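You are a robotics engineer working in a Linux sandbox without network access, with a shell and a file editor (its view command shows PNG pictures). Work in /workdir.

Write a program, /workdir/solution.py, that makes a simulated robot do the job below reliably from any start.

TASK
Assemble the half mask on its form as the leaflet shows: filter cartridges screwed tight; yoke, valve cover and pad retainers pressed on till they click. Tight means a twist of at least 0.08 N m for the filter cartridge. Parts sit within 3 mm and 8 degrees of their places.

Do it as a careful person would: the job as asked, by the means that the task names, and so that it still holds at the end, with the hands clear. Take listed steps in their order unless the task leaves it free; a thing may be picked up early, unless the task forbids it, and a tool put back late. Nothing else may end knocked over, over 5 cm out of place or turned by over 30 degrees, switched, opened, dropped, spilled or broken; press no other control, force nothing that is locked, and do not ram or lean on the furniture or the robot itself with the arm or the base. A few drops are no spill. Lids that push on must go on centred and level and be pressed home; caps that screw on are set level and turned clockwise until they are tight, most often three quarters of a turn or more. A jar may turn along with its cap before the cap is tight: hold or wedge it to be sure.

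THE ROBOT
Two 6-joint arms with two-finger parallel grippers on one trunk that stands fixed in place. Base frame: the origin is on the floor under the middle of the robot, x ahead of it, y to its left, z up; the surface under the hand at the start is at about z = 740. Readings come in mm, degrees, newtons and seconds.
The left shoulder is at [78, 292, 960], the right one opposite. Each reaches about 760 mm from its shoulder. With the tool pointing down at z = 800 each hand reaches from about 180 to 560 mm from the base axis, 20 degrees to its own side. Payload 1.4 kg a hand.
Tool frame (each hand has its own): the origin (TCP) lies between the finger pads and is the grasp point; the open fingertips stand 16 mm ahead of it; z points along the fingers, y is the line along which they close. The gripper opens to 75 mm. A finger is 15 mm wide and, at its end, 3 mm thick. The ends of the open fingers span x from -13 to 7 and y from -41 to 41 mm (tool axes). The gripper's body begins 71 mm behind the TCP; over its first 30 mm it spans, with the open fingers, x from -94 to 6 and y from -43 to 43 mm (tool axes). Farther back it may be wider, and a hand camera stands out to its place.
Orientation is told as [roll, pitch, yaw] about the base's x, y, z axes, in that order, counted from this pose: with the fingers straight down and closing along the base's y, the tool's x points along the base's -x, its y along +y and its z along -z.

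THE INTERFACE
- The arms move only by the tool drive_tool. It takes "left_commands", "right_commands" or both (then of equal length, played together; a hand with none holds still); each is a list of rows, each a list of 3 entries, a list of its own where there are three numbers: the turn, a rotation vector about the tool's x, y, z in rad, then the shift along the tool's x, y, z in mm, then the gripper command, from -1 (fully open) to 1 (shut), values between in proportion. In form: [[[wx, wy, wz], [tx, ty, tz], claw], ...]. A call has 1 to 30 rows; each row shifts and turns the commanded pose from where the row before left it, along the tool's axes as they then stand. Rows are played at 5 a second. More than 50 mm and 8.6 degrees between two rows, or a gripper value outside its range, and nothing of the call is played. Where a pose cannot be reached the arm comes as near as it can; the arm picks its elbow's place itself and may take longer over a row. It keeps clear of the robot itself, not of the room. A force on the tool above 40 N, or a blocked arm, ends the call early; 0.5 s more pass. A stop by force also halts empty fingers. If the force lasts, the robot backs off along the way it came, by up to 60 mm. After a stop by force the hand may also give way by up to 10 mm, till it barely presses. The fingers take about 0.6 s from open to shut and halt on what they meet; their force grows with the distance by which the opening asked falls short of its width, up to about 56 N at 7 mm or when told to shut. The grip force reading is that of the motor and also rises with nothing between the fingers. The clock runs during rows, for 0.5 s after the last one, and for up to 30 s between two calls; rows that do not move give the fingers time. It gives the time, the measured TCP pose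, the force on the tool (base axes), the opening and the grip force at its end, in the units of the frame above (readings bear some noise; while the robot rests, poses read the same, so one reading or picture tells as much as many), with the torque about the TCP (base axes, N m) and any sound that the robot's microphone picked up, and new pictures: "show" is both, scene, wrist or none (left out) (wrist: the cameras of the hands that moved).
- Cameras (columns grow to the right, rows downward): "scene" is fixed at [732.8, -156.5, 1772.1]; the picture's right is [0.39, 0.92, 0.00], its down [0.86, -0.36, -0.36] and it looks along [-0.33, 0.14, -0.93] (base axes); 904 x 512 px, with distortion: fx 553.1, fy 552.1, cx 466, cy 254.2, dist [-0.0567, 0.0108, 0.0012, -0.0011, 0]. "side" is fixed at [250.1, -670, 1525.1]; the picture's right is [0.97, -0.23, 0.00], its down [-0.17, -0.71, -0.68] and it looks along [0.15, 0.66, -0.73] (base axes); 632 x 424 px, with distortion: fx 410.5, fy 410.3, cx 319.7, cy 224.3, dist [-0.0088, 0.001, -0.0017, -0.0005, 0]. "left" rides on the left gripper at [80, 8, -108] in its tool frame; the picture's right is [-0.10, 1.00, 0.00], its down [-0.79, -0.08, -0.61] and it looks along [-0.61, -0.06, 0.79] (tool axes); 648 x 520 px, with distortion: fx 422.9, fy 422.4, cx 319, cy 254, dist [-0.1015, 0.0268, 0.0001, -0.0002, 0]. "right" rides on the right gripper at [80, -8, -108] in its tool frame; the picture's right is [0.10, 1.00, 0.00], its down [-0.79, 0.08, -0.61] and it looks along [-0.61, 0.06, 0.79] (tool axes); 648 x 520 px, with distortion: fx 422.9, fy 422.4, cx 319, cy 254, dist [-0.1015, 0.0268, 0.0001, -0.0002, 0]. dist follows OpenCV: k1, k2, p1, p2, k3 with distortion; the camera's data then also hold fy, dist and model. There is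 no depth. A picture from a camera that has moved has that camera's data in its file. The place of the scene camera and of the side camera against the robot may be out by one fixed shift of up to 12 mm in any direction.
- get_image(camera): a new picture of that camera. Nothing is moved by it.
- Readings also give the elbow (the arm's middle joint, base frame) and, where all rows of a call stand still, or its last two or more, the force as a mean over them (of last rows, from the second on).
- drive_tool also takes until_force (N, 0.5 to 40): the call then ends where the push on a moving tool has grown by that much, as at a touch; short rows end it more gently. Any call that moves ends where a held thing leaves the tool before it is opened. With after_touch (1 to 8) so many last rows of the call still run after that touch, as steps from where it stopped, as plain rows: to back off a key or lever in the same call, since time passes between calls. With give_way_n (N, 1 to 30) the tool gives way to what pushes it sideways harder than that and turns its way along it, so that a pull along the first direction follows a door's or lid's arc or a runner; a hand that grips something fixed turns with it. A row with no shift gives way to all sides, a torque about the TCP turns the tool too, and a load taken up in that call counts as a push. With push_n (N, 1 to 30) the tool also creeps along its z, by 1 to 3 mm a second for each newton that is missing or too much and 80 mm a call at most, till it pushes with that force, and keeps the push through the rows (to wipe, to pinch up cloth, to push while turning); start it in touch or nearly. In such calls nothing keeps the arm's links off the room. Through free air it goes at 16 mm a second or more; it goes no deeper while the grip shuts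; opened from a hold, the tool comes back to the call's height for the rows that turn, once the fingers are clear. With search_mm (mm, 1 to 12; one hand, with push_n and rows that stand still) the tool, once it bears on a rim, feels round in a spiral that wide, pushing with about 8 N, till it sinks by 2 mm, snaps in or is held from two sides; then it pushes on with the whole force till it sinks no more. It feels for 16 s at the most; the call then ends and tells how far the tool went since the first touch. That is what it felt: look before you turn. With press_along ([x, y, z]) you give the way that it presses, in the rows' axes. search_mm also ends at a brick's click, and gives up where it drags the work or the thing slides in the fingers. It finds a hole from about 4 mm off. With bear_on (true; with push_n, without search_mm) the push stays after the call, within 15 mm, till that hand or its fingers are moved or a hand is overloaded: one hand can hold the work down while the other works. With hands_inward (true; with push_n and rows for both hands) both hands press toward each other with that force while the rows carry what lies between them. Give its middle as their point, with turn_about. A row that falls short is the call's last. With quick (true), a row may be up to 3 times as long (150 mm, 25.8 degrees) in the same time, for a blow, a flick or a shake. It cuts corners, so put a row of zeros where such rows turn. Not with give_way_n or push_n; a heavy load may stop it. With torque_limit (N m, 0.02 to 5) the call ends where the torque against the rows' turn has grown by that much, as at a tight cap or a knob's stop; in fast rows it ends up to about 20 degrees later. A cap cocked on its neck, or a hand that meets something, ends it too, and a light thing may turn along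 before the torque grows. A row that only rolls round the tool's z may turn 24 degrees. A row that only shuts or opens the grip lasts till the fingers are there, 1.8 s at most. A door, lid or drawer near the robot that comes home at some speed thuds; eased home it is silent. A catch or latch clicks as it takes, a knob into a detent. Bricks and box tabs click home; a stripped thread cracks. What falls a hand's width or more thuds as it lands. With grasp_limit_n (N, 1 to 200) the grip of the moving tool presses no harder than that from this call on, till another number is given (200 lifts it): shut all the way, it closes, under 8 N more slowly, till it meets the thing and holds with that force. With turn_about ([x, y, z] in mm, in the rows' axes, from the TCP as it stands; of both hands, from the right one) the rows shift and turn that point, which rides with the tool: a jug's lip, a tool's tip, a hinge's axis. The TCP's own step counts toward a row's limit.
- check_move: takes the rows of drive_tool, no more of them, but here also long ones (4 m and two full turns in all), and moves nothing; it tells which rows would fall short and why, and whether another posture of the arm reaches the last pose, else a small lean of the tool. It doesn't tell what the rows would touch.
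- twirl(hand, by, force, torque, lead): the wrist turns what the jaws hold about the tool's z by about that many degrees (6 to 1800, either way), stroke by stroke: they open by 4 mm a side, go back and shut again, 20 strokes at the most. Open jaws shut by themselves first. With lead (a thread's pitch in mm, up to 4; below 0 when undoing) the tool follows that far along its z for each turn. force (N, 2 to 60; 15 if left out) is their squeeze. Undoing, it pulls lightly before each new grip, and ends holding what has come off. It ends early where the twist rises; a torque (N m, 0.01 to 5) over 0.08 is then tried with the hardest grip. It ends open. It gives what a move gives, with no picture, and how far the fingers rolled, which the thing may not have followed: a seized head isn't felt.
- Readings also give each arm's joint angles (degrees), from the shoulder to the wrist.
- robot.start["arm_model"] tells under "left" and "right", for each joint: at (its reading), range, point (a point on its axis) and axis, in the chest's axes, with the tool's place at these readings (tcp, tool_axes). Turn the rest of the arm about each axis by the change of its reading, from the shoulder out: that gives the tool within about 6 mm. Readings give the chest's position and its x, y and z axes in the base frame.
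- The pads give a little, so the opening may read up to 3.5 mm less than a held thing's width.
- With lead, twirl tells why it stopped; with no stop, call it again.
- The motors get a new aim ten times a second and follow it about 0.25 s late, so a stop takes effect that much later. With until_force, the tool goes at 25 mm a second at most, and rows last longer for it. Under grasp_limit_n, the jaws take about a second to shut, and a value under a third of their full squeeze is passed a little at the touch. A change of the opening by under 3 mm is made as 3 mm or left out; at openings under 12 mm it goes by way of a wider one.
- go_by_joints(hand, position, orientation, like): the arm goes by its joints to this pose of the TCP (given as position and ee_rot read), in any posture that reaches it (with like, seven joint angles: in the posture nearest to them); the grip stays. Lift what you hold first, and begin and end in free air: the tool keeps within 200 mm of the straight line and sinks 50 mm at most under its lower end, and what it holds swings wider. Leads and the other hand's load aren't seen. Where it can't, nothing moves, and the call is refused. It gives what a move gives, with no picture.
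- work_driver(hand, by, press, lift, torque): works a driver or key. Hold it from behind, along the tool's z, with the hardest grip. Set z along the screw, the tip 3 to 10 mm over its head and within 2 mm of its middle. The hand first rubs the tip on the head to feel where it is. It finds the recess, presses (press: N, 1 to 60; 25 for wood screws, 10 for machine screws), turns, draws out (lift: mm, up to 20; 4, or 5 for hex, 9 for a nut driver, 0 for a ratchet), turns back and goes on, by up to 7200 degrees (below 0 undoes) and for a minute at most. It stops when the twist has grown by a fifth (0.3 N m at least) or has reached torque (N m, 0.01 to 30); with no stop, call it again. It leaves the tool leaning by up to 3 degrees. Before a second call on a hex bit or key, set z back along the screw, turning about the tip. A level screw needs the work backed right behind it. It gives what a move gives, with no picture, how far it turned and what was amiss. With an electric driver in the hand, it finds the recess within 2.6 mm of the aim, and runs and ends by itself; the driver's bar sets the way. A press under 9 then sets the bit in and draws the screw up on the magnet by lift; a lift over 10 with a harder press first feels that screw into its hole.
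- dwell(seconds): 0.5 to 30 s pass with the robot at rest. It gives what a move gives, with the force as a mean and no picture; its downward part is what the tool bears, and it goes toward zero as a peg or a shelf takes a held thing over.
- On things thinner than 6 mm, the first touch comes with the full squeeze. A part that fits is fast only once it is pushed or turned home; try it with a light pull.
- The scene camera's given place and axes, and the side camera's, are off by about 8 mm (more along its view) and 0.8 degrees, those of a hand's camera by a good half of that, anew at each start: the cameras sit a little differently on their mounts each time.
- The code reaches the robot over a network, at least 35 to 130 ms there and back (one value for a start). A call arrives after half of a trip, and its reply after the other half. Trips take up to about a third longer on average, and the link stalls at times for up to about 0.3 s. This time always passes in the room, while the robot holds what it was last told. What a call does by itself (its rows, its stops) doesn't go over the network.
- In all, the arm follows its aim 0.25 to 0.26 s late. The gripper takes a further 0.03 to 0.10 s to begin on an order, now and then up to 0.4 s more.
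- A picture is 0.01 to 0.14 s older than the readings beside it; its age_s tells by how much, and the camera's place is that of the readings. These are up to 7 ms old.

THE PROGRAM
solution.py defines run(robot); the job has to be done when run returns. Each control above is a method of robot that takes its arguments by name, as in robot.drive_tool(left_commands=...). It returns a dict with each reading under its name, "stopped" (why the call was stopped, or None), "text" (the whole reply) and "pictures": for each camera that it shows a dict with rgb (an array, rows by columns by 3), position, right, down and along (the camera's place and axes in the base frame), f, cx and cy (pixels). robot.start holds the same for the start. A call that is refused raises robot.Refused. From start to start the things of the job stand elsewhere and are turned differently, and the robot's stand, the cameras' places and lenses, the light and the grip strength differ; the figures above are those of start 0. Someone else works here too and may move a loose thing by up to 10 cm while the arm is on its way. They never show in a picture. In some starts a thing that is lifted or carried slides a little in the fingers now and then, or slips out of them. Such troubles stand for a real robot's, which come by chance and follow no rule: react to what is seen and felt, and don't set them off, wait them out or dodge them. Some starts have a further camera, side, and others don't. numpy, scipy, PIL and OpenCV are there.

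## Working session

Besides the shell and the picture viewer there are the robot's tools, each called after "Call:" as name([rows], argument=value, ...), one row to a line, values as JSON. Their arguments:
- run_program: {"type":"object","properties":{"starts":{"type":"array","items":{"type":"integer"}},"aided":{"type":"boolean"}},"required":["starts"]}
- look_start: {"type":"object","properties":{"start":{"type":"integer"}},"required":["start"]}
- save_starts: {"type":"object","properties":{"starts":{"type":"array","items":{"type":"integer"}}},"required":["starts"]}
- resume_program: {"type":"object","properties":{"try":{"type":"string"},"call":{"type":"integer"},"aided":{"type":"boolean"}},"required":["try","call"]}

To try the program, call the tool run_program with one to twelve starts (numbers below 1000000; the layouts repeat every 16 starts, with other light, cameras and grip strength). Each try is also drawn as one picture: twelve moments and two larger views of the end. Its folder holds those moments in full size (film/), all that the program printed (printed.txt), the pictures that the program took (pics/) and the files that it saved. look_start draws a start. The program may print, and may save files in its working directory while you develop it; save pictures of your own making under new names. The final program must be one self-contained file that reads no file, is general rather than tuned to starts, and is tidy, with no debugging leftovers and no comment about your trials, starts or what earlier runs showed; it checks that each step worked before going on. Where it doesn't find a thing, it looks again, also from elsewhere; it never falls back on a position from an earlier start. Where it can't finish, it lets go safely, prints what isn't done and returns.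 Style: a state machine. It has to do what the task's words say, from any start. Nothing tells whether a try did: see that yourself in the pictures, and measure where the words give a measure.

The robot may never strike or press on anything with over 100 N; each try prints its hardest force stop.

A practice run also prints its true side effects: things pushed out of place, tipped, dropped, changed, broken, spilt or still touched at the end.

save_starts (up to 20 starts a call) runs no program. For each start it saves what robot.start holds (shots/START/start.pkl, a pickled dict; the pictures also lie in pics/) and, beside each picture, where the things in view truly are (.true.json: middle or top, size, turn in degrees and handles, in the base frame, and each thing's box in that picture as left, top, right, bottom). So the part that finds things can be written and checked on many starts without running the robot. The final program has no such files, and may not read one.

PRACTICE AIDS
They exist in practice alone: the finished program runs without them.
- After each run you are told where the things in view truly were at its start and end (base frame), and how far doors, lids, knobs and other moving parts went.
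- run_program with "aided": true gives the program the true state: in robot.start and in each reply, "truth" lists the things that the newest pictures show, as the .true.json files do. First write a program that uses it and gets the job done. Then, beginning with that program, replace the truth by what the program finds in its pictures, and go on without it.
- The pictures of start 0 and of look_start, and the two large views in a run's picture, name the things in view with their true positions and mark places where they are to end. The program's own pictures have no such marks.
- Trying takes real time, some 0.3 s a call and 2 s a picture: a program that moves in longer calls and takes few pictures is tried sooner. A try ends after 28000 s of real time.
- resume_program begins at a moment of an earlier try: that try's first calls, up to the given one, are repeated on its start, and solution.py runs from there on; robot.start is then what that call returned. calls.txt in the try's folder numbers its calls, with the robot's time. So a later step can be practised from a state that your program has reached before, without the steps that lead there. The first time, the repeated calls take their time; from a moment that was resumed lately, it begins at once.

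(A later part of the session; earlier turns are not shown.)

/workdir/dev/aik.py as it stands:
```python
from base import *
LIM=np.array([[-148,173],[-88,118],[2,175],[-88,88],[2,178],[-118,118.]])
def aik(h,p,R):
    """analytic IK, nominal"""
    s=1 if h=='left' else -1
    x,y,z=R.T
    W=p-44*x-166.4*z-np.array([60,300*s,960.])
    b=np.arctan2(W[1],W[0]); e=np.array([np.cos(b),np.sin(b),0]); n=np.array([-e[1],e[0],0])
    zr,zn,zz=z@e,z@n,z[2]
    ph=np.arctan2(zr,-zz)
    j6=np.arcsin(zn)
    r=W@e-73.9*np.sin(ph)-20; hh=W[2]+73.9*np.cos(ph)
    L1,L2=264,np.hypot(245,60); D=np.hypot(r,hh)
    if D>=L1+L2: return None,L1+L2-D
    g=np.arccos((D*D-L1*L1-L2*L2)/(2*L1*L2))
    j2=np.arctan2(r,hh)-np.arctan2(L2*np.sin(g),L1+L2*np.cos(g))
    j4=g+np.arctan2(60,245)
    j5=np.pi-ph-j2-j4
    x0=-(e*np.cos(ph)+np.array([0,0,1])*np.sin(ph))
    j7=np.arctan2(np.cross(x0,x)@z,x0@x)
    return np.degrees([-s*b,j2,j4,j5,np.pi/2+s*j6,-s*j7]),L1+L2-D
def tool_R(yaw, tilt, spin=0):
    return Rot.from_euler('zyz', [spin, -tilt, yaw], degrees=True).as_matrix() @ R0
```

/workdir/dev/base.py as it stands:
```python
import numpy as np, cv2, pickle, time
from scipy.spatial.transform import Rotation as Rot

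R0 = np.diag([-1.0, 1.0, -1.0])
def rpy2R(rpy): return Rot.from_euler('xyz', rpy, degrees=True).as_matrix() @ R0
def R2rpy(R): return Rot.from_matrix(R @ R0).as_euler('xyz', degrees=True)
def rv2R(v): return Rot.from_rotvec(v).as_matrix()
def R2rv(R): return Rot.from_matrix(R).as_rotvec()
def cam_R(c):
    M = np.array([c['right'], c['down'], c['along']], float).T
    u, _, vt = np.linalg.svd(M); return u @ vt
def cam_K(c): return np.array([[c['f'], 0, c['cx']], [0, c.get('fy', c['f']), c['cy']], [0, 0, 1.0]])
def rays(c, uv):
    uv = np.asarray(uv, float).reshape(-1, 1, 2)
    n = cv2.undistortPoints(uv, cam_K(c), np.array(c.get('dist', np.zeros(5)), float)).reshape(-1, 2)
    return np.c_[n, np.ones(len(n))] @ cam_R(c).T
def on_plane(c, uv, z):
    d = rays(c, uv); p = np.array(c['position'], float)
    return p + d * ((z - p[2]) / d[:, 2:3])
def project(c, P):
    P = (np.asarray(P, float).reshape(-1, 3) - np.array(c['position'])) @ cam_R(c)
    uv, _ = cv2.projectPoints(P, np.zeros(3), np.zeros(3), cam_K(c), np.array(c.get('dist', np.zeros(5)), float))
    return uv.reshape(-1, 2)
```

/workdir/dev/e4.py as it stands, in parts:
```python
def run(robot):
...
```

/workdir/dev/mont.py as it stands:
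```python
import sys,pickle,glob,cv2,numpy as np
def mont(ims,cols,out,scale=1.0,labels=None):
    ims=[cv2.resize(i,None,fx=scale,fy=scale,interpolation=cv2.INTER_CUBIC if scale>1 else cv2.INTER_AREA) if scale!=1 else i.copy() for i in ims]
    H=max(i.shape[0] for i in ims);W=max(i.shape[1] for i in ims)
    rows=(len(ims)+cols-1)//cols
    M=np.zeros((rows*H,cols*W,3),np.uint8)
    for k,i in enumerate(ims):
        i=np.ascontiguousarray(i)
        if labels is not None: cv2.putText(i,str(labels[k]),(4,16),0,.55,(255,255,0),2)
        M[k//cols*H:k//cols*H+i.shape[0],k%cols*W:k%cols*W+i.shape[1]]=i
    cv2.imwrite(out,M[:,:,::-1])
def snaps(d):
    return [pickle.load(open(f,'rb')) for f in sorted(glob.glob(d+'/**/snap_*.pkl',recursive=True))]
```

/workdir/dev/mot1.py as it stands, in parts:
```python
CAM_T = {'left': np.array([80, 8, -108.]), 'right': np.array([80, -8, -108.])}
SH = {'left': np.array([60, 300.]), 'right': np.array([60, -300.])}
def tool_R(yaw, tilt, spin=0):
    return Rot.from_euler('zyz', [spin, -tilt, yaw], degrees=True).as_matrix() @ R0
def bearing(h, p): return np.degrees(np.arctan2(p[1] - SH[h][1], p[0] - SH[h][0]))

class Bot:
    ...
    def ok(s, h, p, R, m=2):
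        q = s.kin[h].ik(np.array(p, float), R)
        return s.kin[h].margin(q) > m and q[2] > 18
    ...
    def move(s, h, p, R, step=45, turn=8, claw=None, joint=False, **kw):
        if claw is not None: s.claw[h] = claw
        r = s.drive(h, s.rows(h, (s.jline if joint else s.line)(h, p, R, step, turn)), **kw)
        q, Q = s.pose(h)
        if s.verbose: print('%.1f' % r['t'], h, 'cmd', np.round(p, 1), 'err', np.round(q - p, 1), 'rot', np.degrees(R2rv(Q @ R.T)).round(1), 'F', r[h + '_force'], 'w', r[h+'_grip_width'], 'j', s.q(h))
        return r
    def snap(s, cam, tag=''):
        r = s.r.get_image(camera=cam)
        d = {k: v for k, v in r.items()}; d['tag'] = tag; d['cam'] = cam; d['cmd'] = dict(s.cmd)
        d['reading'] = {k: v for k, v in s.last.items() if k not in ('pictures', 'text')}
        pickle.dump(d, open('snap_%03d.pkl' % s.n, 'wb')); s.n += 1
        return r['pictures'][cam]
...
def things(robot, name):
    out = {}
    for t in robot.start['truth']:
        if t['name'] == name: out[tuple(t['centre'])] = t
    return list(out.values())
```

Call:
run_program(starts=[0], aided=true)

```text
start 0: the program ran to its end; ended at 62 s after 70 calls; force stops 0; side effects: none; picture: runs/007_start0/film.png
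truly, at the start (base frame, mm): mask facepiece middle [589.0, 153.0, 773.0], turned -89.0 degrees; inlet valve middle [447.0, 154.0, 748.0], turned 134.0 degrees; inlet valve middle [475.0, 327.0, 748.0], turned -105.0 degrees; outlet valve middle [601.0, 334.0, 748.0], turned -16.0 degrees; dust pad middle [479.0, -238.0, 745.0], turned -161.0 degrees; dust pad middle [655.0, -242.0, 745.0], turned -25.0 degrees; valve cover middle [478.0, 404.0, 752.0], turned -105.0 degrees; strap yoke middle [436.0, 254.0, 746.0], turned 157.0 degrees; filter cartridge middle [302.0, 35.0, 758.0], turned 129.0 degrees; pad retainer middle [370.0, -371.0, 747.0], turned -13.0 degrees; filter cartridge middle [318.0, -79.0, 758.0], turned 15.0 degrees; pad retainer middle [554.0, -184.0, 747.0], turned 179.0 degrees
truly, at the end (base frame, mm): mask facepiece middle [589.0, 153.0, 773.0], turned -89.0 degrees; inlet valve middle [447.0, 154.0, 748.0], turned 134.0 degrees; inlet valve middle [475.0, 327.0, 748.0], turned -105.0 degrees; outlet valve middle [601.0, 334.0, 748.0], turned -16.0 degrees; dust pad middle [479.0, -238.0, 745.0], turned -161.0 degrees; dust pad middle [655.0, -242.0, 745.0], turned -25.0 degrees; valve cover middle [478.0, 404.0, 752.0], turned -105.0 degrees; strap yoke middle [436.0, 254.0, 746.0], turned 157.0 degrees; filter cartridge middle [302.0, 35.0, 758.0], turned 129.0 degrees; pad retainer middle [370.0, -371.0, 747.0], turned -13.0 degrees; filter cartridge middle [318.0, -79.0, 758.0], turned 15.0 degrees; pad retainer middle [554.0, -184.0, 747.0], turned 179.0 degrees; leaflet middle [795.0, 97.0, 873.0], turned -88.0 degrees
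90.1  0.5] [2.5, 1.5, 0.0]
-4 [-4.91  1.3  -4.7 ] [-0.2  0.8  0.3] [25.8 49.6 62.1 39.1 90.1  0.5] [6.6, 2.5, 0.4]
-3 [-4.5  1.  -3.7] [-0.1  0.7  0.2] [25.7 49.5 62.  39.1 90.1  0.5] [-2.6, -0.4, -0.7]
-2 [-2.35  0.88 -0.8 ] [0.1 0.3 0.2] [25.7 49.5 61.5 39.2 90.1  0.5] [-2.4, -0.5, -0.8]
-1 [-1.    0.69  0.9 ] [0.2 0.1 0.2] [25.7 49.6 61.  39.4 90.1  0.5] [-2.8, -2.3, -0.6]
0 [-0.21  0.98  1.2 ] [ 0.2 -0.   0.2] [25.7 49.7 60.7 39.4 90.1  0.5] [-2.3, -0.8, 0.0]
1 [1.99 0.73 3.7 ] [ 0.3 -0.2  0.2] [25.7 50.1 59.6 40.  90.1  0.5] [6.8, 3.1, 1.1]
2 [2.39 0.87 2.1 ] [ 0.2 -0.   0.2] [25.7 50.5 59.1 40.2 90.1  0.5] [-9.4, -3.4, -0.4]
3 [3.64 1.17 1.6 ] [ 0.2 -0.   0.2] [25.8 50.9 58.6 40.4 90.1  0.5] [-5.2, -1.5, -0.6]
0 [-0.29  0.8  -4.5 ] [-0.1  0.7  0.2] [25.7 50.8 59.9 40.1 90.1  0.5] [4.8, 1.7, -0.5]

8 [-0.92  5.84 -4.3 ] [-0.2  0.7  0. ] [26.3 50.6 60.2 39.9 90.6  1.1] [11.8, 4.7, 0.9]
6 [-1.43  3.32 -5.3 ] [-0.1  0.7 -0.1] [26.  50.5 60.5 39.6 90.4  1. ] [2.3, 2.5, 1.4]
4 [-1.86  4.07 -4.5 ] [-0.2  0.6 -0.1] [26.1 50.3 60.8 39.5 90.5  1.1] [1.3, 1.0, -1.1]
3 [-1.89  3.53 -4.5 ] [-0.2  0.6 -0.1] [26.  50.3 60.9 39.5 90.5  1. ] [3.2, 1.5, 0.2]
2 [-2.    2.81 -4.4 ] [-0.2  0.6 -0.1] [26.  50.3 60.9 39.5 90.5  0.9] [3.1, 1.8, -0.2]
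1 [-2.08  2.4  -4.3 ] [-0.2  0.6 -0.1] [26.  50.3 60.9 39.5 90.4  0.9] [2.0, 1.7, -0.7]
0 [-1.75  1.7  -4.6 ] [-0.3  0.5  0. ] [25.9 50.3 60.9 39.5 90.4  0.8] [4.5, 2.6, 1.1]
-1 [-1.83  1.52 -4.6 ] [-0.3  0.5  0. ] [25.9 50.3 60.9 39.5 90.4  0.8] [-0.6, 0.8, -0.2]
-2 [-1.97  0.04 -4.7 ] [-0.3  0.5  0.1] [25.7 50.3 60.8 39.5 90.4  0.6] [-7.7, -3.9, -0.7]
-3 [-1.68 -2.19 -4.6 ] [-0.3  0.5 -0. ] [25.5 50.3 60.9 39.5 90.3  0.4] [0.3, -0.1, 2.1]
-4 [-2.11 -3.1  -4.5 ] [-0.3  0.5 -0. ] [25.4 50.2 61.1 39.4 90.3  0.4] [-9.8, -3.5, -1.9]
-3 [-1.98 -2.83 -4.1 ] [-0.3  0.4 -0. ] [25.4 50.1 61.  39.4 90.4  0.4] [0.6, 0.2, -1.0]
-2 [-1.98 -2.83 -4.  ] [-0.3  0.4 -0. ] [25.4 50.1 61.  39.4 90.4  0.4] [1.0, 0.6, -0.2]
-1 [-1.87 -1.89 -4.3 ] [-0.3  0.4  0.1] [25.5 50.1 61.  39.4 90.4  0.4] [0.1, -0.6, 0.6]
0 [-1.74 -1.84 -4.2 ] [-0.3  0.4  0.1] [25.5 50.1 61.  39.4 90.4  0.4] [0.4, -0.2, -0.6]
1 [-0.91 -1.01 -2.4 ] [-0.2  0.2  0.1] [25.6 50.2 60.7 39.5 90.4  0.4] [-2.0, -2.0, -1.1]
2 [-0.27 -0.1  -1.9 ] [-0.2  0.1  0.1] [25.7 50.1 60.6 39.4 90.4  0.5] [2.3, 0.5, 0.2]
3 [-0.27  0.13 -2.1 ] [-0.2  0.1  0.1] [25.7 50.1 60.6 39.5 90.4  0.5] [-1.4, -1.1, -0.7]
0 [-0.48 -2.21 -2.4 ] [-0.2  0.1 -0. ] [25.5 50.2 60.6 39.4 90.3  0.5] [0.8, 0.0, 1.4]
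```

```bash
cd /workdir/dev; head -n 72 ../runs/007*/printed.txt | grep -v '^left_' | cut -c1-900
```

```text
1.6 left cmd [300 350 950] err [ 2.   1.  -0.4] rot [0.3 0.3 0.4] F [3.4, -0.9, 1.7] w 74.9 j [-11.7  -9.1 119.1  55.5  87.5 -11. ]
3.8 right cmd [ 450 -300  900] err [-1.9 -0.9  0.6] rot [-0.5 -0.1 -0. ] F [-7.7, 0.4, -1.3] w 74.9 j [ 0.1 37.6 72.5 69.8 90.5  0.1]
dict_keys(['stopped', 'text', 'right hand would fall short', 'truth', 'pictures']) right hand would fall short: row 2, 3 (row 2: joint 4 at its end (1 is at the shoulder); short by 9.0 mm and 0.0 degrees; no clear posture reaches the last pose from here; it does with the tool turned by [11.0, -11.0, 0.0] degrees about the base axes)
t: 4.9
right_position: [529.2, -302.3, 898.5]
right_ee_rot: [-0.6, -3.6, 0.0]
right_force: [-13.0, 0.5, -4.1]
right_wrist_torque: [-0.03, -0.45, 0.0]
right_grip_width: 74.9
right_finger_force: 0.1
right_joint angles: [-0.1, 61.3, 0.0, 30.0, 85.0, 90.6, -0.1]
right_elbow: [311.9, -300.0, 1086.9]
right hand out of reach, approached as far as the arm can: row 2 (row 2: joint 4 at its end (1 is at the shoulder); short by 7.0 mm and 0.0 degrees)
right joints allow a turn about the tool's z of: [120.0, -120.0]
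chest position: [0.0, 0.0, 959.9]
chest axes: [[1.0, 0.0, 0.0], [0.0, 1.0, 0.0], [0.0, 0.0, 1.0]]
['stopped', 'text', 't', 'left_position', 'left_ee_rot', 'left_force', 'left_wrist_torque', 'left_grip_width', 'left_finger_force', 'left_joint angles', 'left_elbow', 'right_position', 'right_ee_rot', 'right_force', 'right_wrist_torque', 'right_grip_width', 'right_finger_force', 'right_joint angles', 'right_elbow', 'right hand out of reach, approached as far as the arm can', "right joints allow a turn about the tool's z of", 'chest position', 'chest axes', 'truth', 'pictures']
['t: 6.0', 'right_position: [560.2, -47.7, 873.3]', 'right_ee_rot: [0.2, -30.7, 26.1]', 'right_force: [-2.1, 0.9, 2.0]', 'right_wrist_torque: [0.02, 0.04, -0.02]', 'right_grip_width: 74.9', 'right_finger_force: 0.0', 'right_joint angles: [26.8, 50.7, 0.0, 58.6, 40.0, 90.1, 0.5]', 'right_elbow: [260.1, -198.9, 1127.0]', 'chest position: [0.0, 0.0, 959.9]', 'chest axes: [[1.0, 0.0001, 0.0], [-0.0001, 1.0, 0.0], [0.0, 0.0, 1.0]]']
gbj 6.0 [0. 0. 0.] [ 0.2 12.3  3.3] [ 0.5 -0.6  1.2] [26.8 50.7 58.6 40.  90.1  0.5] [-2.1, 0.9, 2.0]
zero 6.8 [0. 0. 0.] [-1.1  2.  -2.4] [-0.   0.4  0.3] [25.9 50.5 59.9 40.  90.1  0.6] [2.5, 1.7, 0.3]
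zero 7.5 [0. 0. 0.] [-1.1  2.  -2.4] [-0.   0.4  0.3] [25.9 50.5 59.9 40.  90.1  0.6] [1.6, 0.9, -0.4]
zero 8.3 [0. 0. 0.] [-1.1  1.9 -2.4] [-0.   0.4  0.3] [25.9 50.5 59.9 40.  90.1  0.6] [2.6, 1.3, 0.7]
dwell 9.9 [0. 0. 0.] [-1.1  1.9 -2.4] [-0.1  0.5  0.3] [25.9 50.5 59.9 40.  90.1  0.6] [2.4, 1.5, 0.4]
dwell 11.5 [0. 0. 0.] [-1.1  1.8 -2.4] [-0.1  0.5  0.3] [25.9 50.5 59.9 40.  90.1  0.6] [3.1, 1.7, 0.4]
dwell 13.1 [0. 0. 0.] [-1.   1.8 -2.4] [-0.1  0.5  0.3] [25.9 50.5 60.  40.  90.1  0.6] [2.0, 1.8, 0.4]
zero8 15.2 [0. 0. 0.] [-1.   1.7 -2.4] [-0.1  0.5  0.3] [25.8 50.5 60.  40.  90.1  0.6] [1.8, 1.1, -1.0]
zero8 17.4 [0. 0. 0.] [-1.   1.6 -2.4] [-0.1  0.5  0.3] [25.8 50.5 60.  40.  90.1  0.6] [1.5, 1.2, -0.5]
8 [-1.12  1.85  2.6 ] [-0.1  0.7  0.3] [25.8 50.4 59.  41.3 90.1  0.5] [7.3, 4.2, -0.1]
6 [-0.95  1.99  1.5 ] [-0.1  0.7  0.3] [25.8 50.5 59.1 41.2 90.1  0.5] [3.6, 1.8, 0.1]
4 [-1.7   1.79  0.4 ] [-0.2  0.8  0.3] [25.8 50.5 59.4 41.  90.1  0.5] [2.9, 1.9, 1.1]
3 [-1.29  1.49 -0.7 ] [-0.1  0.7  0.3] [25.8 50.5 59.5 40.7 90.1  0.5] [2.5, -0.2, 0.5]
2 [-0.72  1.77 -0.5 ] [-0.1  0.6  0.3] [25.8 50.5 59.6 40.5 90.1  0.6] [2.2, 1.0, -0.3]
1 [-0.8   1.59 -0.6 ] [-0.1  0.6  0.3] [25.8 50.5 59.6 40.5 90.1  0.5] [3.0, 1.1, -0.2]
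0 [-0.76  1.46 -2.  ] [-0.1  0.6  0.3] [25.8 50.5 59.9 40.2 90.1  0.5] [3.0, 1.5, 0.3]
-1 [-1.34  1.62 -3.5 ] [-0.1  0.6  0.3] [25.8 50.5 60.2 39.9 90.1  0.5] [2.4, 0.9, 0.6]
-2 [-1.3   1.71 -3.6 ] [-0.1  0.6  0.3] [25.8 50.5 60.2 39.9 90.1  0.6] [1.1, 0.3, -0.3]
-3 [-1.29  1.49 -3.7 ] [-0.1  0.6  0.3] [25.8 50.5 60.2 39.9 90.1  0.5] [-1.1, -0.6, -0.7]
-4 [-0.36  1.6  -4.4 ] [-0.   0.4  0.3] [25.8 50.5 60.6 39.3 90.1  0.5] [5.7, 2.6, 0.6]
-3 [-0.41  1.96 -4.5 ] [-0.   0.4  0.3] [25.8 50.5 60.6 39.3 90.1  0.6] [2.8, 2.5, 0.7]
-2 [-1.25  3.01 -6.1 ] [-0.1  0.6  0.4] [25.9 50.5 60.7 39.4 90.1  0.6] [-9.4, -4.8, -1.0]
-1 [-0.67  1.64 -4.1 ] [-0.1  0.5  0.3] [25.8 50.5 60.4 39.6 90.1  0.5] [-0.5, -0.5, -1.4]
0 [-0.71  1.32 -4.  ] [-0.1  0.5  0.2] [25.8 50.4 60.4 39.6 90.1  0.5] [0.6, -0.4, -0.7]
1 [-0.93  2.97 -3.3 ] [-0.1  0.6  0.4] [25.9 50.5 60.1 40.  90.2  0.6] [-10.6, -4.8, -1.9]
2 [-0.62  1.5  -2.  ] [-0.1  0.5  0.3] [25.8 50.4 60.1 40.  90.1  0.5] [3.6, 2.2, -0.1]
3 [-1.24  1.13 -2.1 ] [-0.1  0.7  0.2] [25.7 50.4 60.  40.3 90.1  0.5] [0.0, -0.1, -1.0]
0 [-0.53  1.24 -1.9 ] [-0.1  0.5  0.2] [25.8 50.4 60.  40.1 90.1  0.5] [1.5, 1.0, 0.8]

8 [8.53 0.55 3.6 ] [ 0.3 -0.3  0.2] [25.7 52.1 56.  41.5 90.1  0.5] [-10.1, -3.8, -0.7]
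6 [8.56 1.08 4.1 ] [ 0.3 -0.3  0.2] [25.7 52.1 56.  41.6 90.1  0.5] [-2.3, -1.2, 0.5]
4 [ 3.86  1.18 -3.7 ] [-0.1  0.6  0.2] [25.7 52.  57.4 41.2 90.1  0.5] [2.1, 2.0, -0.7]
3 [ 3.24  1.03 -3.6 ] [-0.1  0.7  0.2] [25.7 51.8 57.8 41.1 90.1  0.5] [4.3, 2.4, -0.3]
2 [ 1.49  1.29 -3.7 ] [-0.1  0.7  0.3] [25.8 51.4 58.6 40.8 90.1  0.5] [4.5, 2.1, 0.0]
1 [ 0.07  0.85 -4.  ] [-0.2  0.8  0.2] [25.7 51.1 59.3 40.5 90.1  0.5] [0.9, 0.3, 0.0]
0 [-0.68  1.86 -4.4 ] [-0.2  0.8  0.3] [25.8 50.7 59.9 40.1 90.2  0.6] [0.5, 1.0, -1.1]
-1 [-2.9   1.35 -3.6 ] [-0.2  0.8  0.3] [25.8 50.1 60.9 39.8 90.1  0.5] [11.7, 6.4, -0.1]
-2 [-3.17  1.26 -4.3 ] [-0.2  0.9  0.2] [25.7 50.2 60.9 39.8 90.1  0.5] [3.2, 2.0, 0.5]
-3 [-3.66  1.38 -4.7 ] [-0.2  0.8  0.3] [25.8 50.  61.3 39.5 90.1  0.5] [2.5, 1.5, 0.0]
-4 [-4.91  1.3  -4.7 ] [-0.2  0.8  0.3] [25.8 49.6 62.1 39.1 90.1  0.5] [6.6, 2.5, 0.4]
-3 [-4.5  1.  -3.7] [-0.1  0.7  0.2] [25.7 49.5 62.  39.1 90.1  0.5] [-2.6, -0.4, -0.7]
-2 [-2.35  0.88 -0.8 ] [0.1 0.3 0.2] [25.7 49.5 61.5 39.2 90.1  0.5] [-2.4, -0.5, -0.8]
-1 [-1.    0.69  0.9 ] [0.2 0.1 0.2] [25.7 49.6 61.  39.4 90.1  0.5] [-2.8, -2.3, -0.6]
0 [-0.21  0.98  1.2 ] [ 0.2 -0.   0.2] [25.7 49.7 60.7 39.4 90.1  0.5] [-2.3, -0.8, 0.0]
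1 [1.99 0.73 3.7 ] [ 0.3 -0.2  0.2] [25.7 50.1 59.6 40.  90.1  0.5] [6.8, 3.1, 1.1]
2 [2.39 0.87 2.1 ] [ 0.2 -0.   0.2] [25.7 50.5 59.1 40.2 90.1  0.5] [-9.4, -3.4, -0.4]
```

```bash
cd /workdir/dev
python3 -c "
from base import *
from mont import *
import json
S=snaps('../runs/005_start0')
T=json.load(open('../shots/0/pics/000_scene.true.json'))['things']
ims=[]
I=[0,2,4,7,8,10,13,16,19,20,22,25]
for i in I:
    c=S[i]['pictures'][S[i]['cam']]; im=c['rgb'].copy()
    for t in T:
        P=np.array(t['centre']); 
        if (P-c['position'])@c['along']<60: continue
        r=t['size'][0]/2; a=np.linspace(0,6.283,40)
        if 'yoke' in t['name'] or 'face' in t['name']:
            q=np.array([[1,1],[1,-1],[-1,-1],[-1,1],[1,1]])*np.array(t['size'][:2])/2
            y=np.radians(t['yaw']); q=q@np.array([[np.cos(y),np.sin(y)],[-np.sin(y),np.cos(y)]])
        else: q=np.c_[r*np.cos(a),r*np.sin(a)]
        for z in t['foot_top_z']:
            uv=project(c,np.c_[q+P[:2],np.full(len(q),z)])
            if np.abs(uv).max()<1200: cv2.polylines(im,[uv.astype(np.int32)],False,(255,0,0),1)
    ims.append(im[::-1,::-1][130:])
mont(ims,4,'../tmp/m0.png',.7,I)
"
```

```text
(no output)
```

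View /workdir/tmp/m0.png

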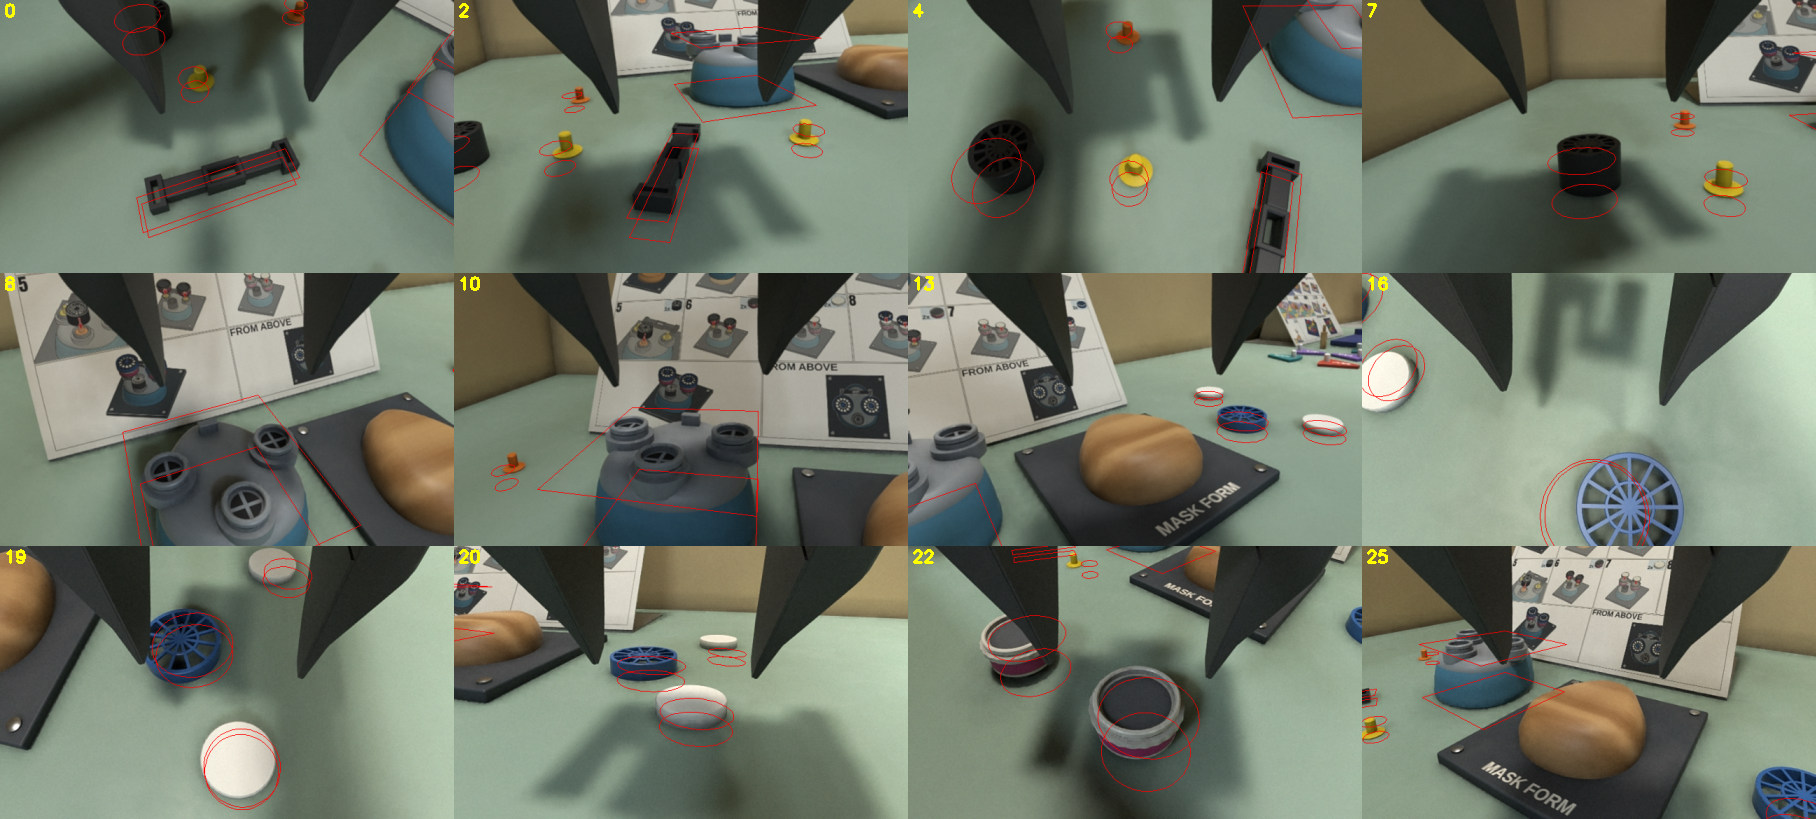

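```bash
cd /workdir/dev; python3 -c "
from base import *
from mont import *
np.set_printoptions(suppress=True,precision=2,linewidth=200)
ims=[]
for s in range(16):
    d=pickle.load(open(f'../shots/{s}/start.pkl','rb'))
    o=[]
    for h in ('left','right','scene'):
        im=d['pictures'][h]['rgb'].astype(float)
        px=im.reshape(-1,3); g=px[(px[:,1]>px[:,0]*1.0)&(px[:,1]>px[:,2]*1.08)&(px[:,1]>70)]
        m=np.median(g,0)
        n=np.median(np.abs(im-cv2.GaussianBlur(im,(0,0),1.5))[20:180])*1.48
        o.append('%s %3.0f %.2f %.2f n%.1f'%(h[0],m[1],m[0]/m[1],m[2]/m[1],n))
    im=d['pictures']['right']['rgb'].astype(float)[:,:,1]
    row=im[330,420:455]; k=np.argmin(np.diff(row))
    print(s,' | '.join(o),row[max(0,k-4):k+6], d['pictures']['left']['f'],d['pictures']['left']['dist'][0])
    ims.append(d['pictures']['left' if s%2 else 'right']['rgb'][::-1,::-1])
mont(ims,6,'../tmp/m0.png',.48,range(16))
"
```

```text
0 l 132 0.89 0.86 n1.1 | r 162 0.90 0.86 n1.6 | s 133 0.92 0.86 n0.9 [74. 72. 72. 76. 75. 58. 49. 50. 51. 51.] 422.9 -0.1015
1 l 155 0.95 0.81 n0.8 | r 171 0.87 0.87 n2.3 | s 155 0.94 0.85 n1.3 [103.  45.  45.  42.  44.  50.] 422.9 -0.1015
2 l 134 0.89 0.89 n0.8 | r 126 0.90 0.90 n1.4 | s 147 0.94 0.87 n1.5 [37. 36. 35. 39. 41. 36.] 422.9 -0.1015
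3 l 136 0.90 0.83 n0.8 | r 149 0.83 0.88 n1.6 | s 125 0.86 0.86 n0.9 [143. 142. 125.  65.  35.  37.  37.  39.] 422.9 -0.1015
4 l 142 0.90 0.85 n1.2 | r 131 0.87 0.87 n1.3 | s 139 0.89 0.86 n1.5 [135. 136. 131.  26.  28.  29.  27.  27.] 422.9 -0.1015
5 l 167 0.91 0.87 n1.4 | r 158 0.87 0.89 n0.7 | s 132 0.88 0.92 n1.6 [168. 168. 170. 172. 157.  87.  35.  32.  32.  32.] 422.9 -0.1015
6 l 133 0.92 0.80 n1.7 | r 114 0.92 0.81 n1.4 | s 131 0.94 0.82 n1.2 [33. 36. 33. 32. 34. 32. 33.] 422.9 -0.1015
7 l 157 0.92 0.87 n1.4 | r 164 0.93 0.84 n0.8 | s 161 0.86 0.89 n2.5 [137.  88.  53.  49.  48.  48.] 422.9 -0.1015
8 l 143 0.88 0.90 n0.9 | r 139 0.92 0.88 n0.8 | s 157 0.89 0.92 n1.4 [156. 156. 156. 159. 157.  94.  44.  39.  41.  42.] 422.9 -0.1015
9 l 162 0.97 0.78 n1.0 | r 171 0.94 0.81 n0.7 | s 155 0.97 0.80 n1.7 [50. 50. 49. 50. 49. 47. 47. 48.] 422.9 -0.1015
10 l 177 0.89 0.90 n1.4 | r 187 0.93 0.89 n0.7 | s 168 0.93 0.90 n1.2 [191. 191. 190. 190. 182. 120.  58.  48.  50.  50.] 422.9 -0.1015
11 l 131 0.90 0.88 n1.0 | r 148 0.90 0.84 n1.9 | s 149 0.90 0.85 n1.2 [147. 152. 151. 146. 105.  55.  41.  39.  41.  43.] 422.9 -0.1015
12 l 138 0.88 0.89 n0.7 | r 148 0.88 0.87 n1.9 | s 151 0.88 0.88 n1.3 [158. 154. 156. 159. 148.  88.  40.  38.  35.  32.] 422.9 -0.1015
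13 l 115 0.94 0.80 n0.6 | r 134 0.93 0.81 n1.3 | s 155 0.95 0.80 n1.3 [36. 37. 36. 37. 38. 35. 34. 34. 32. 36.] 422.9 -0.1015
14 l 170 0.95 0.82 n0.8 | r 147 0.95 0.82 n0.9 | s 141 0.95 0.81 n2.4 [30. 30. 29. 32. 33. 30. 31. 31. 30. 30.] 422.9 -0.1015
15 l 144 0.94 0.85 n1.1 | r 131 0.92 0.87 n1.6 | s 132 0.93 0.84 n1.0 [33. 32. 31. 35. 35. 32. 30. 31. 32. 35.] 422.9 -0.1015
```

View /workdir/tmp/m0.png

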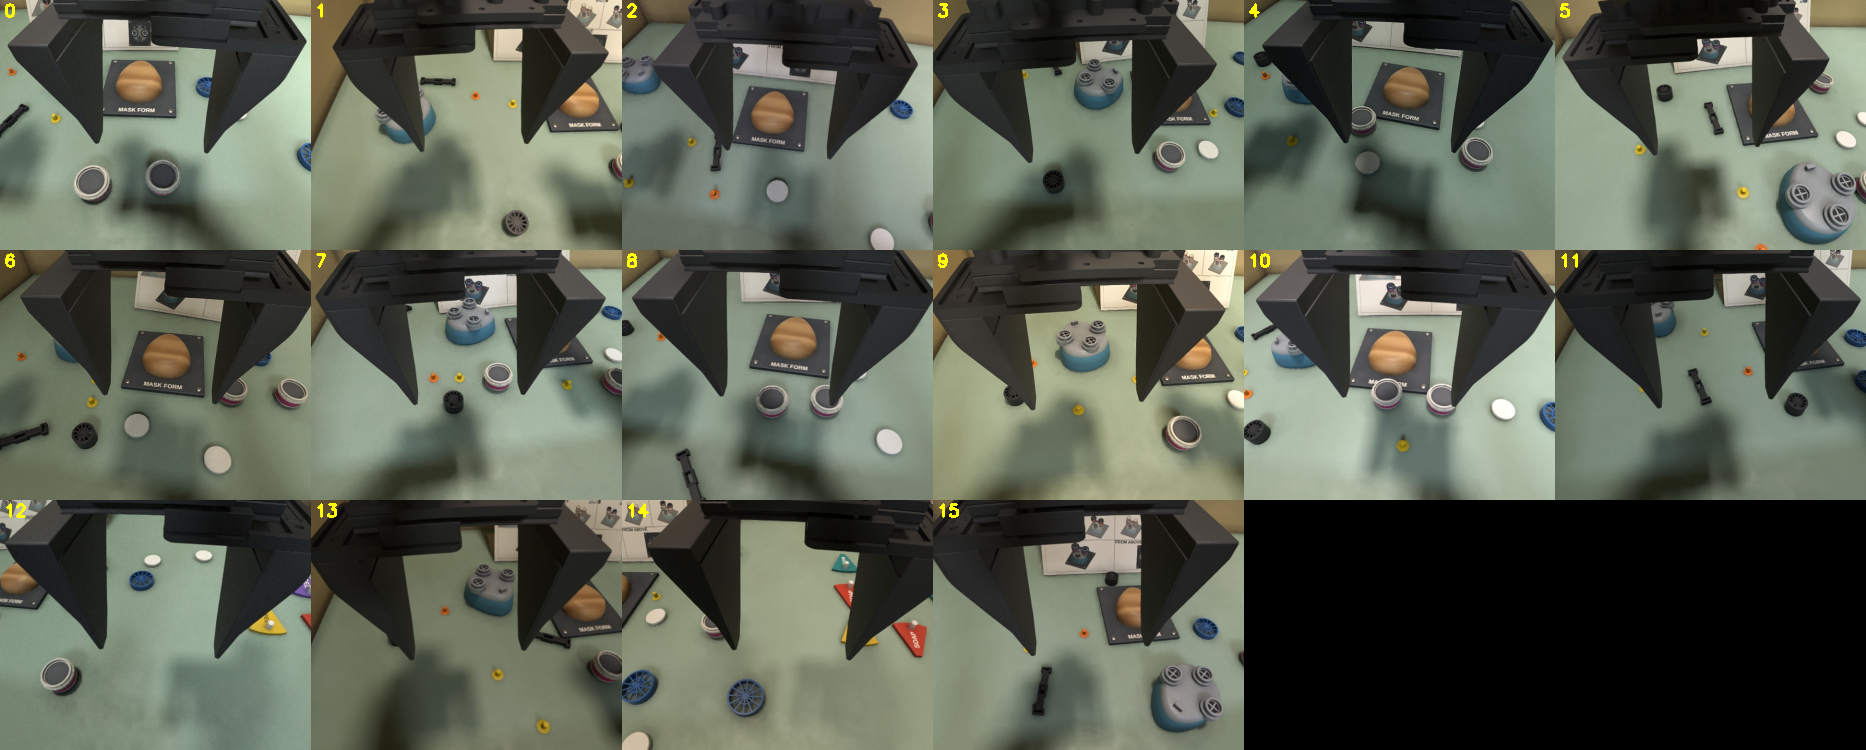

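```bash
cd /workdir/dev; cat > e5.py <<'EOF'

FORMS = {0:(566,-20),1:(532,-112),2:(546,-124),3:(550,-127),4:(535,-17),5:(534,152),6:(554,-118),7:(526,-191),8:(539,1),9:(533,-123),10:(562,-86),11:(579,-159),12:(529,-10),13:(559,-76),14:(563,102),15:(547,-22)}
FACES = [(0, 589, 153), (1, 506, 289), (2, 633, 300), (3, 572, 56), (4, 514, 200), (5, 326, 177), (6, 584, 98), (7, 614, 17), (8, 717, 336), (9, 576, 127), (10, 548, 155), (11, 697, 179), (12, 552, 253), (13, 603, 138), (14, 381, 169), (15, 318, -46)]
def run(robot):
    np.set_printoptions(suppress=True, linewidth=200)
    b = Bot(robot); b.verbose = False
    rng = np.random.default_rng(int(robot.start['left_position'][0] * 10))
    f = things(robot, 'mask facepiece')[0]['centre']
    s = min(FACES, key=lambda a: np.hypot(a[1] - f[0], a[2] - f[1]))[0]
    def park(h): b.move(h, [300, 380 if h == 'left' else -420, 960], tool_R(0, 15), joint=True)
    park('left'); park('right')
    todo = [('form', np.r_[FORMS[s], 760.], 7, (210, 300), 855)]
    for name, n, dist, zmin in (('mask facepiece', 12, (170, 260), 835), ('strap yoke', 5, (155, 190), 775), ('valve cover', 3, (155, 190), 790), ('inlet valve', 3, (150, 180), 778), ('outlet valve', 2, (150, 180), 778), ('filter cartridge', 4, (160, 200), 800), ('dust pad', 2, (160, 190), 775), ('pad retainer', 3, (160, 190), 778)):
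        t = min(things(robot, name), key=lambda t: min(np.linalg.norm(np.array(t['centre'][:2]) - v) for v in SH.values()))
        todo.append((name, np.array(t['centre']), n, dist, zmin))
    allt = [t for t in robot.start['truth']]
    for h in ('left', 'right'):
        for name, c, n, dist, zmin in todo:
            if min(SH, key=lambda k: np.linalg.norm(c[:2] - SH[k])) != h: continue
            got = 0
            for i in range(400):
                R = tool_R(bearing(h, c) + rng.uniform(-100, 100), rng.uniform(-20, 48))
                ang = np.radians(rng.uniform(14, 26))
                d = R @ np.array([-np.sin(ang), 0, np.cos(ang)])
                cam = c - d * rng.uniform(*dist); p = cam - R @ CAM_T[h]
                if p[2] < zmin or cam[2] < 830 or not b.ok(h, p, R, 5) or cam[0] < 170: continue
                if np.hypot(*(p[:2] - f[:2])) < 130 and p[2] < 835: continue
                if np.hypot(*(p[:2] - FORMS[s])) < 130 and p[2] < 810: continue
                q, Q = b.cmd[h]
                up = [q[0], q[1], max(q[2], 870)]
                if b.ok(h, up, Q): b.move(h, up, Q)
                up = [p[0], p[1], max(p[2], 870)]
                if b.ok(h, up, R): b.move(h, up, R, joint=True)
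                b.move(h, p, R, joint=True); b.snap(h, name); got += 1
                if got == n: break
        q, Q = b.cmd[h]; b.move(h, q + [0, 0, 40], Q)
        park(h)
EOF
cat base.py kin.py mot1.py e5.py > ../solution.py
```

```text
(no output)
```

Call:
run_program(starts=[5,14,15,7], aided=true)

```text
start 5: the program ran to its end; ended at 187 s after 164 calls; force stops 0; side effects: none; picture: runs/008_start5/film.png
truly, at the start (base frame, mm): mask facepiece middle [326.0, 177.0, 773.0], turned -85.0 degrees; inlet valve middle [362.0, 288.0, 748.0], turned 16.0 degrees; inlet valve middle [475.0, 474.0, 748.0], turned -10.0 degrees; outlet valve middle [266.0, 282.0, 748.0], turned 108.0 degrees; dust pad middle [441.0, 37.0, 745.0], turned -65.0 degrees; dust pad middle [491.0, -53.0, 745.0], turned 95.0 degrees; valve cover middle [630.0, 423.0, 752.0], turned -81.0 degrees; strap yoke middle [540.0, 315.0, 746.0], turned 8.0 degrees; filter cartridge middle [618.0, 11.0, 758.0], turned -122.0 degrees; pad retainer middle [422.0, -255.0, 747.0], turned -45.0 degrees; filter cartridge middle [328.0, 55.0, 758.0], turned 41.0 degrees; pad retainer middle [566.0, -236.0, 747.0], turned 31.0 degrees; yellow wedge middle [493.0, -409.0, 753.0], turned 180.0 degrees; red wedge middle [475.0, -522.0, 753.0], turned -3.0 degrees; red wedge middle [590.0, -409.0, 753.0], turned 0.0 degrees; yellow wedge middle [493.0, -635.0, 753.0], turned -177.0 degrees
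truly, at the end (base frame, mm): mask facepiece middle [326.0, 177.0, 773.0], turned -85.0 degrees; inlet valve middle [362.0, 288.0, 748.0], turned 16.0 degrees; inlet valve middle [475.0, 474.0, 748.0], turned -10.0 degrees; outlet valve middle [266.0, 282.0, 748.0], turned 108.0 degrees; dust pad middle [441.0, 37.0, 745.0], turned -65.0 degrees; dust pad middle [491.0, -53.0, 745.0], turned 95.0 degrees; valve cover middle [630.0, 423.0, 752.0], turned -81.0 degrees; strap yoke middle [451.0, 316.0, 746.0], turned 7.0 degrees; filter cartridge middle [618.0, 11.0, 758.0], turned -122.0 degrees; pad retainer middle [422.0, -255.0, 747.0], turned -45.0 degrees; filter cartridge middle [328.0, 55.0, 758.0], turned 41.0 degrees; pad retainer middle [566.0, -236.0, 747.0], turned 31.0 degrees; yellow wedge middle [493.0, -409.0, 753.0], turned 180.0 degrees; red wedge middle [475.0, -522.0, 753.0], turned -3.0 degrees; yellow wedge middle [493.0, -635.0, 753.0], turned -177.0 degrees; red wedge middle [590.0, -409.0, 753.0], turned 0.0 degrees

start 14: the program ran to its end; ended at 188 s after 164 calls; force stops 0; side effects: none; picture: runs/008_start14/film.png
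truly, at the start (base frame, mm): mask facepiece middle [381.0, 169.0, 773.0], turned -22.0 degrees; inlet valve middle [516.0, 225.0, 748.0], turned -171.0 degrees; inlet valve middle [560.0, -41.0, 748.0], turned -68.0 degrees; outlet valve middle [695.0, 475.0, 748.0], turned 32.0 degrees; dust pad middle [495.0, -74.0, 745.0], turned 173.0 degrees; dust pad middle [244.0, -157.0, 745.0], turned -17.0 degrees; valve cover middle [544.0, 394.0, 752.0], turned 111.0 degrees; strap yoke middle [533.0, 314.0, 746.0], turned -23.0 degrees; filter cartridge middle [474.0, -226.0, 758.0], turned -111.0 degrees; pad retainer middle [335.0, -117.0, 747.0], turned 58.0 degrees; filter cartridge middle [741.0, -185.0, 758.0], turned -122.0 degrees; pad retainer middle [336.0, -309.0, 747.0], turned -28.0 degrees; yellow wedge middle [493.0, -509.0, 753.0], turned 180.0 degrees; red wedge middle [475.0, -622.0, 753.0], turned -3.0 degrees; red wedge middle [590.0, -509.0, 753.0], turned 0.0 degrees; purple wedge middle [608.0, -623.0, 753.0], turned 177.0 degrees
truly, at the end (base frame, mm): mask facepiece middle [381.0, 169.0, 773.0], turned -22.0 degrees; inlet valve middle [516.0, 225.0, 748.0], turned -171.0 degrees; inlet valve middle [560.0, -41.0, 748.0], turned -68.0 degrees; outlet valve middle [695.0, 475.0, 748.0], turned 32.0 degrees; dust pad middle [495.0, -74.0, 745.0], turned 173.0 degrees; dust pad middle [244.0, -157.0, 745.0], turned -17.0 degrees; valve cover middle [544.0, 394.0, 752.0], turned 111.0 degrees; strap yoke middle [533.0, 314.0, 746.0], turned -23.0 degrees; filter cartridge middle [474.0, -226.0, 758.0], turned -111.0 degrees; pad retainer middle [335.0, -117.0, 747.0], turned 58.0 degrees; filter cartridge middle [741.0, -185.0, 758.0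], turned -122.0 degrees; pad retainer middle [336.0, -309.0, 747.0], turned -28.0 degrees; yellow wedge middle [493.0, -509.0, 753.0], turned 180.0 degrees; red wedge middle [475.0, -622.0, 753.0], turned -3.0 degrees; red wedge middle [590.0, -509.0, 753.0], turned 0.0 degrees; purple wedge middle [608.0, -623.0, 753.0], turned 177.0 degrees

start 15: the program ran to its end; ended at 179 s after 158 calls; force stops 0; side effects: none; picture: runs/008_start15/film.png
truly, at the start (base frame, mm): mask facepiece middle [318.0, -46.0, 773.0], turned 35.0 degrees; inlet valve middle [733.0, 323.0, 748.0], turned -65.0 degrees; inlet valve middle [470.0, 241.0, 748.0], turned 160.0 degrees; outlet valve middle [496.0, 116.0, 748.0], turned -102.0 degrees; dust pad middle [503.0, -476.0, 745.0], turned -107.0 degrees; dust pad middle [619.0, -178.0, 745.0], turned -67.0 degrees; valve cover middle [678.0, 16.0, 752.0], turned 29.0 degrees; strap yoke middle [370.0, 209.0, 746.0], turned 169.0 degrees; filter cartridge middle [744.0, -292.0, 758.0], turned -34.0 degrees; pad retainer middle [479.0, -184.0, 747.0], turned -32.0 degrees; filter cartridge middle [379.0, -254.0, 758.0], turned -136.0 degrees; pad retainer middle [415.0, -356.0, 747.0], turned -65.0 degrees; yellow wedge middle [493.0, -609.0, 753.0], turned 180.0 degrees; red wedge middle [475.0, -722.0, 753.0], turned -3.0 degrees; red wedge middle [590.0, -609.0, 753.0], turned 0.0 degrees
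truly, at the end (base frame, mm): mask facepiece middle [318.0, -46.0, 773.0], turned 35.0 degrees; inlet valve middle [733.0, 323.0, 748.0], turned -65.0 degrees; inlet valve middle [470.0, 241.0, 748.0], turned 160.0 degrees; outlet valve middle [496.0, 116.0, 748.0], turned -102.0 degrees; dust pad middle [503.0, -476.0, 745.0], turned -107.0 degrees; dust pad middle [619.0, -178.0, 745.0], turned -67.0 degrees; valve cover middle [678.0, 16.0, 752.0], turned 29.0 degrees; strap yoke middle [370.0, 209.0, 746.0], turned 169.0 degrees; filter cartridge middle [744.0, -292.0, 758.0], turned -34.0 degrees; pad retainer middle [479.0, -184.0, 747.0], turned -32.0 degrees; filter cartridge middle [379.0, -254.0, 758.0], turned -136.0 degrees; pad retainer middle [415.0, -356.0, 747.0], turned -65.0 degrees; yellow wedge middle [493.0, -609.0, 753.0], turned 180.0 degrees; red wedge middle [590.0, -609.0, 753.0], turned 0.0 degrees; red wedge middle [475.0, -722.0, 753.0], turned -3.0 degrees

start 7: the program ran to its end; ended at 189 s after 162 calls; force stops 0; side effects: none; picture: runs/008_start7/film.png
truly, at the start (base frame, mm): mask facepiece middle [614.0, 17.0, 773.0], turned 180.0 degrees; inlet valve middle [453.0, 62.0, 748.0], turned -72.0 degrees; inlet valve middle [404.0, -163.0, 748.0], turned -98.0 degrees; outlet valve middle [460.0, 116.0, 748.0], turned -98.0 degrees; dust pad middle [378.0, -573.0, 745.0], turned 83.0 degrees; dust pad middle [476.0, -323.0, 745.0], turned 143.0 degrees; valve cover middle [387.0, 79.0, 752.0], turned -154.0 degrees; strap yoke middle [710.0, 213.0, 746.0], turned 143.0 degrees; filter cartridge middle [431.0, -15.0, 758.0], turned -99.0 degrees; pad retainer middle [395.0, -411.0, 747.0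], turned 106.0 degrees; filter cartridge middle [388.0, -266.0, 758.0], turned 74.0 degrees; pad retainer middle [653.0, -435.0, 747.0], turned 107.0 degrees
truly, at the end (base frame, mm): mask facepiece middle [614.0, 17.0, 773.0], turned 180.0 degrees; inlet valve middle [453.0, 62.0, 748.0], turned -72.0 degrees; inlet valve middle [404.0, -163.0, 748.0], turned -98.0 degrees; outlet valve middle [460.0, 116.0, 748.0], turned -98.0 degrees; dust pad middle [378.0, -573.0, 745.0], turned 83.0 degrees; dust pad middle [476.0, -323.0, 745.0], turned 143.0 degrees; valve cover middle [387.0, 79.0, 752.0], turned -154.0 degrees; strap yoke middle [710.0, 213.0, 746.0], turned 143.0 degrees; filter cartridge middle [431.0, -15.0, 758.0], turned -99.0 degrees; pad retainer middle [395.0, -411.0, 747.0], turned 106.0 degrees; filter cartridge middle [388.0, -266.0, 758.0], turned 74.0 degrees; pad retainer middle [653.0, -435.0, 747.0], turned 107.0 degrees; yellow wedge middle [493.0, -759.0, 753.0], turned 180.0 degrees
```

```bash
cd /workdir/dev; python3 -c "
from mont import *
D=sorted(glob.glob('../runs/*'))[-4:]
print(D)
S=[(d[8:11]+'_%d'%i,s) for d in D for i,s in enumerate(snaps(d))]
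G=lambda im:(255*(im/255.)**.8).astype(np.uint8)
F=[(n,s) for n,s in S if s['tag']=='mask facepiece'][:20]
mont([G(s['pictures'][s['cam']]['rgb'][::-1,::-1][180:,80:580]) for n,s in F],5,'../tmp/m0.png',.75,[n for n,s in F])
"
```

```text
['../runs/008_start14', '../runs/008_start15', '../runs/008_start5', '../runs/008_start7']
```

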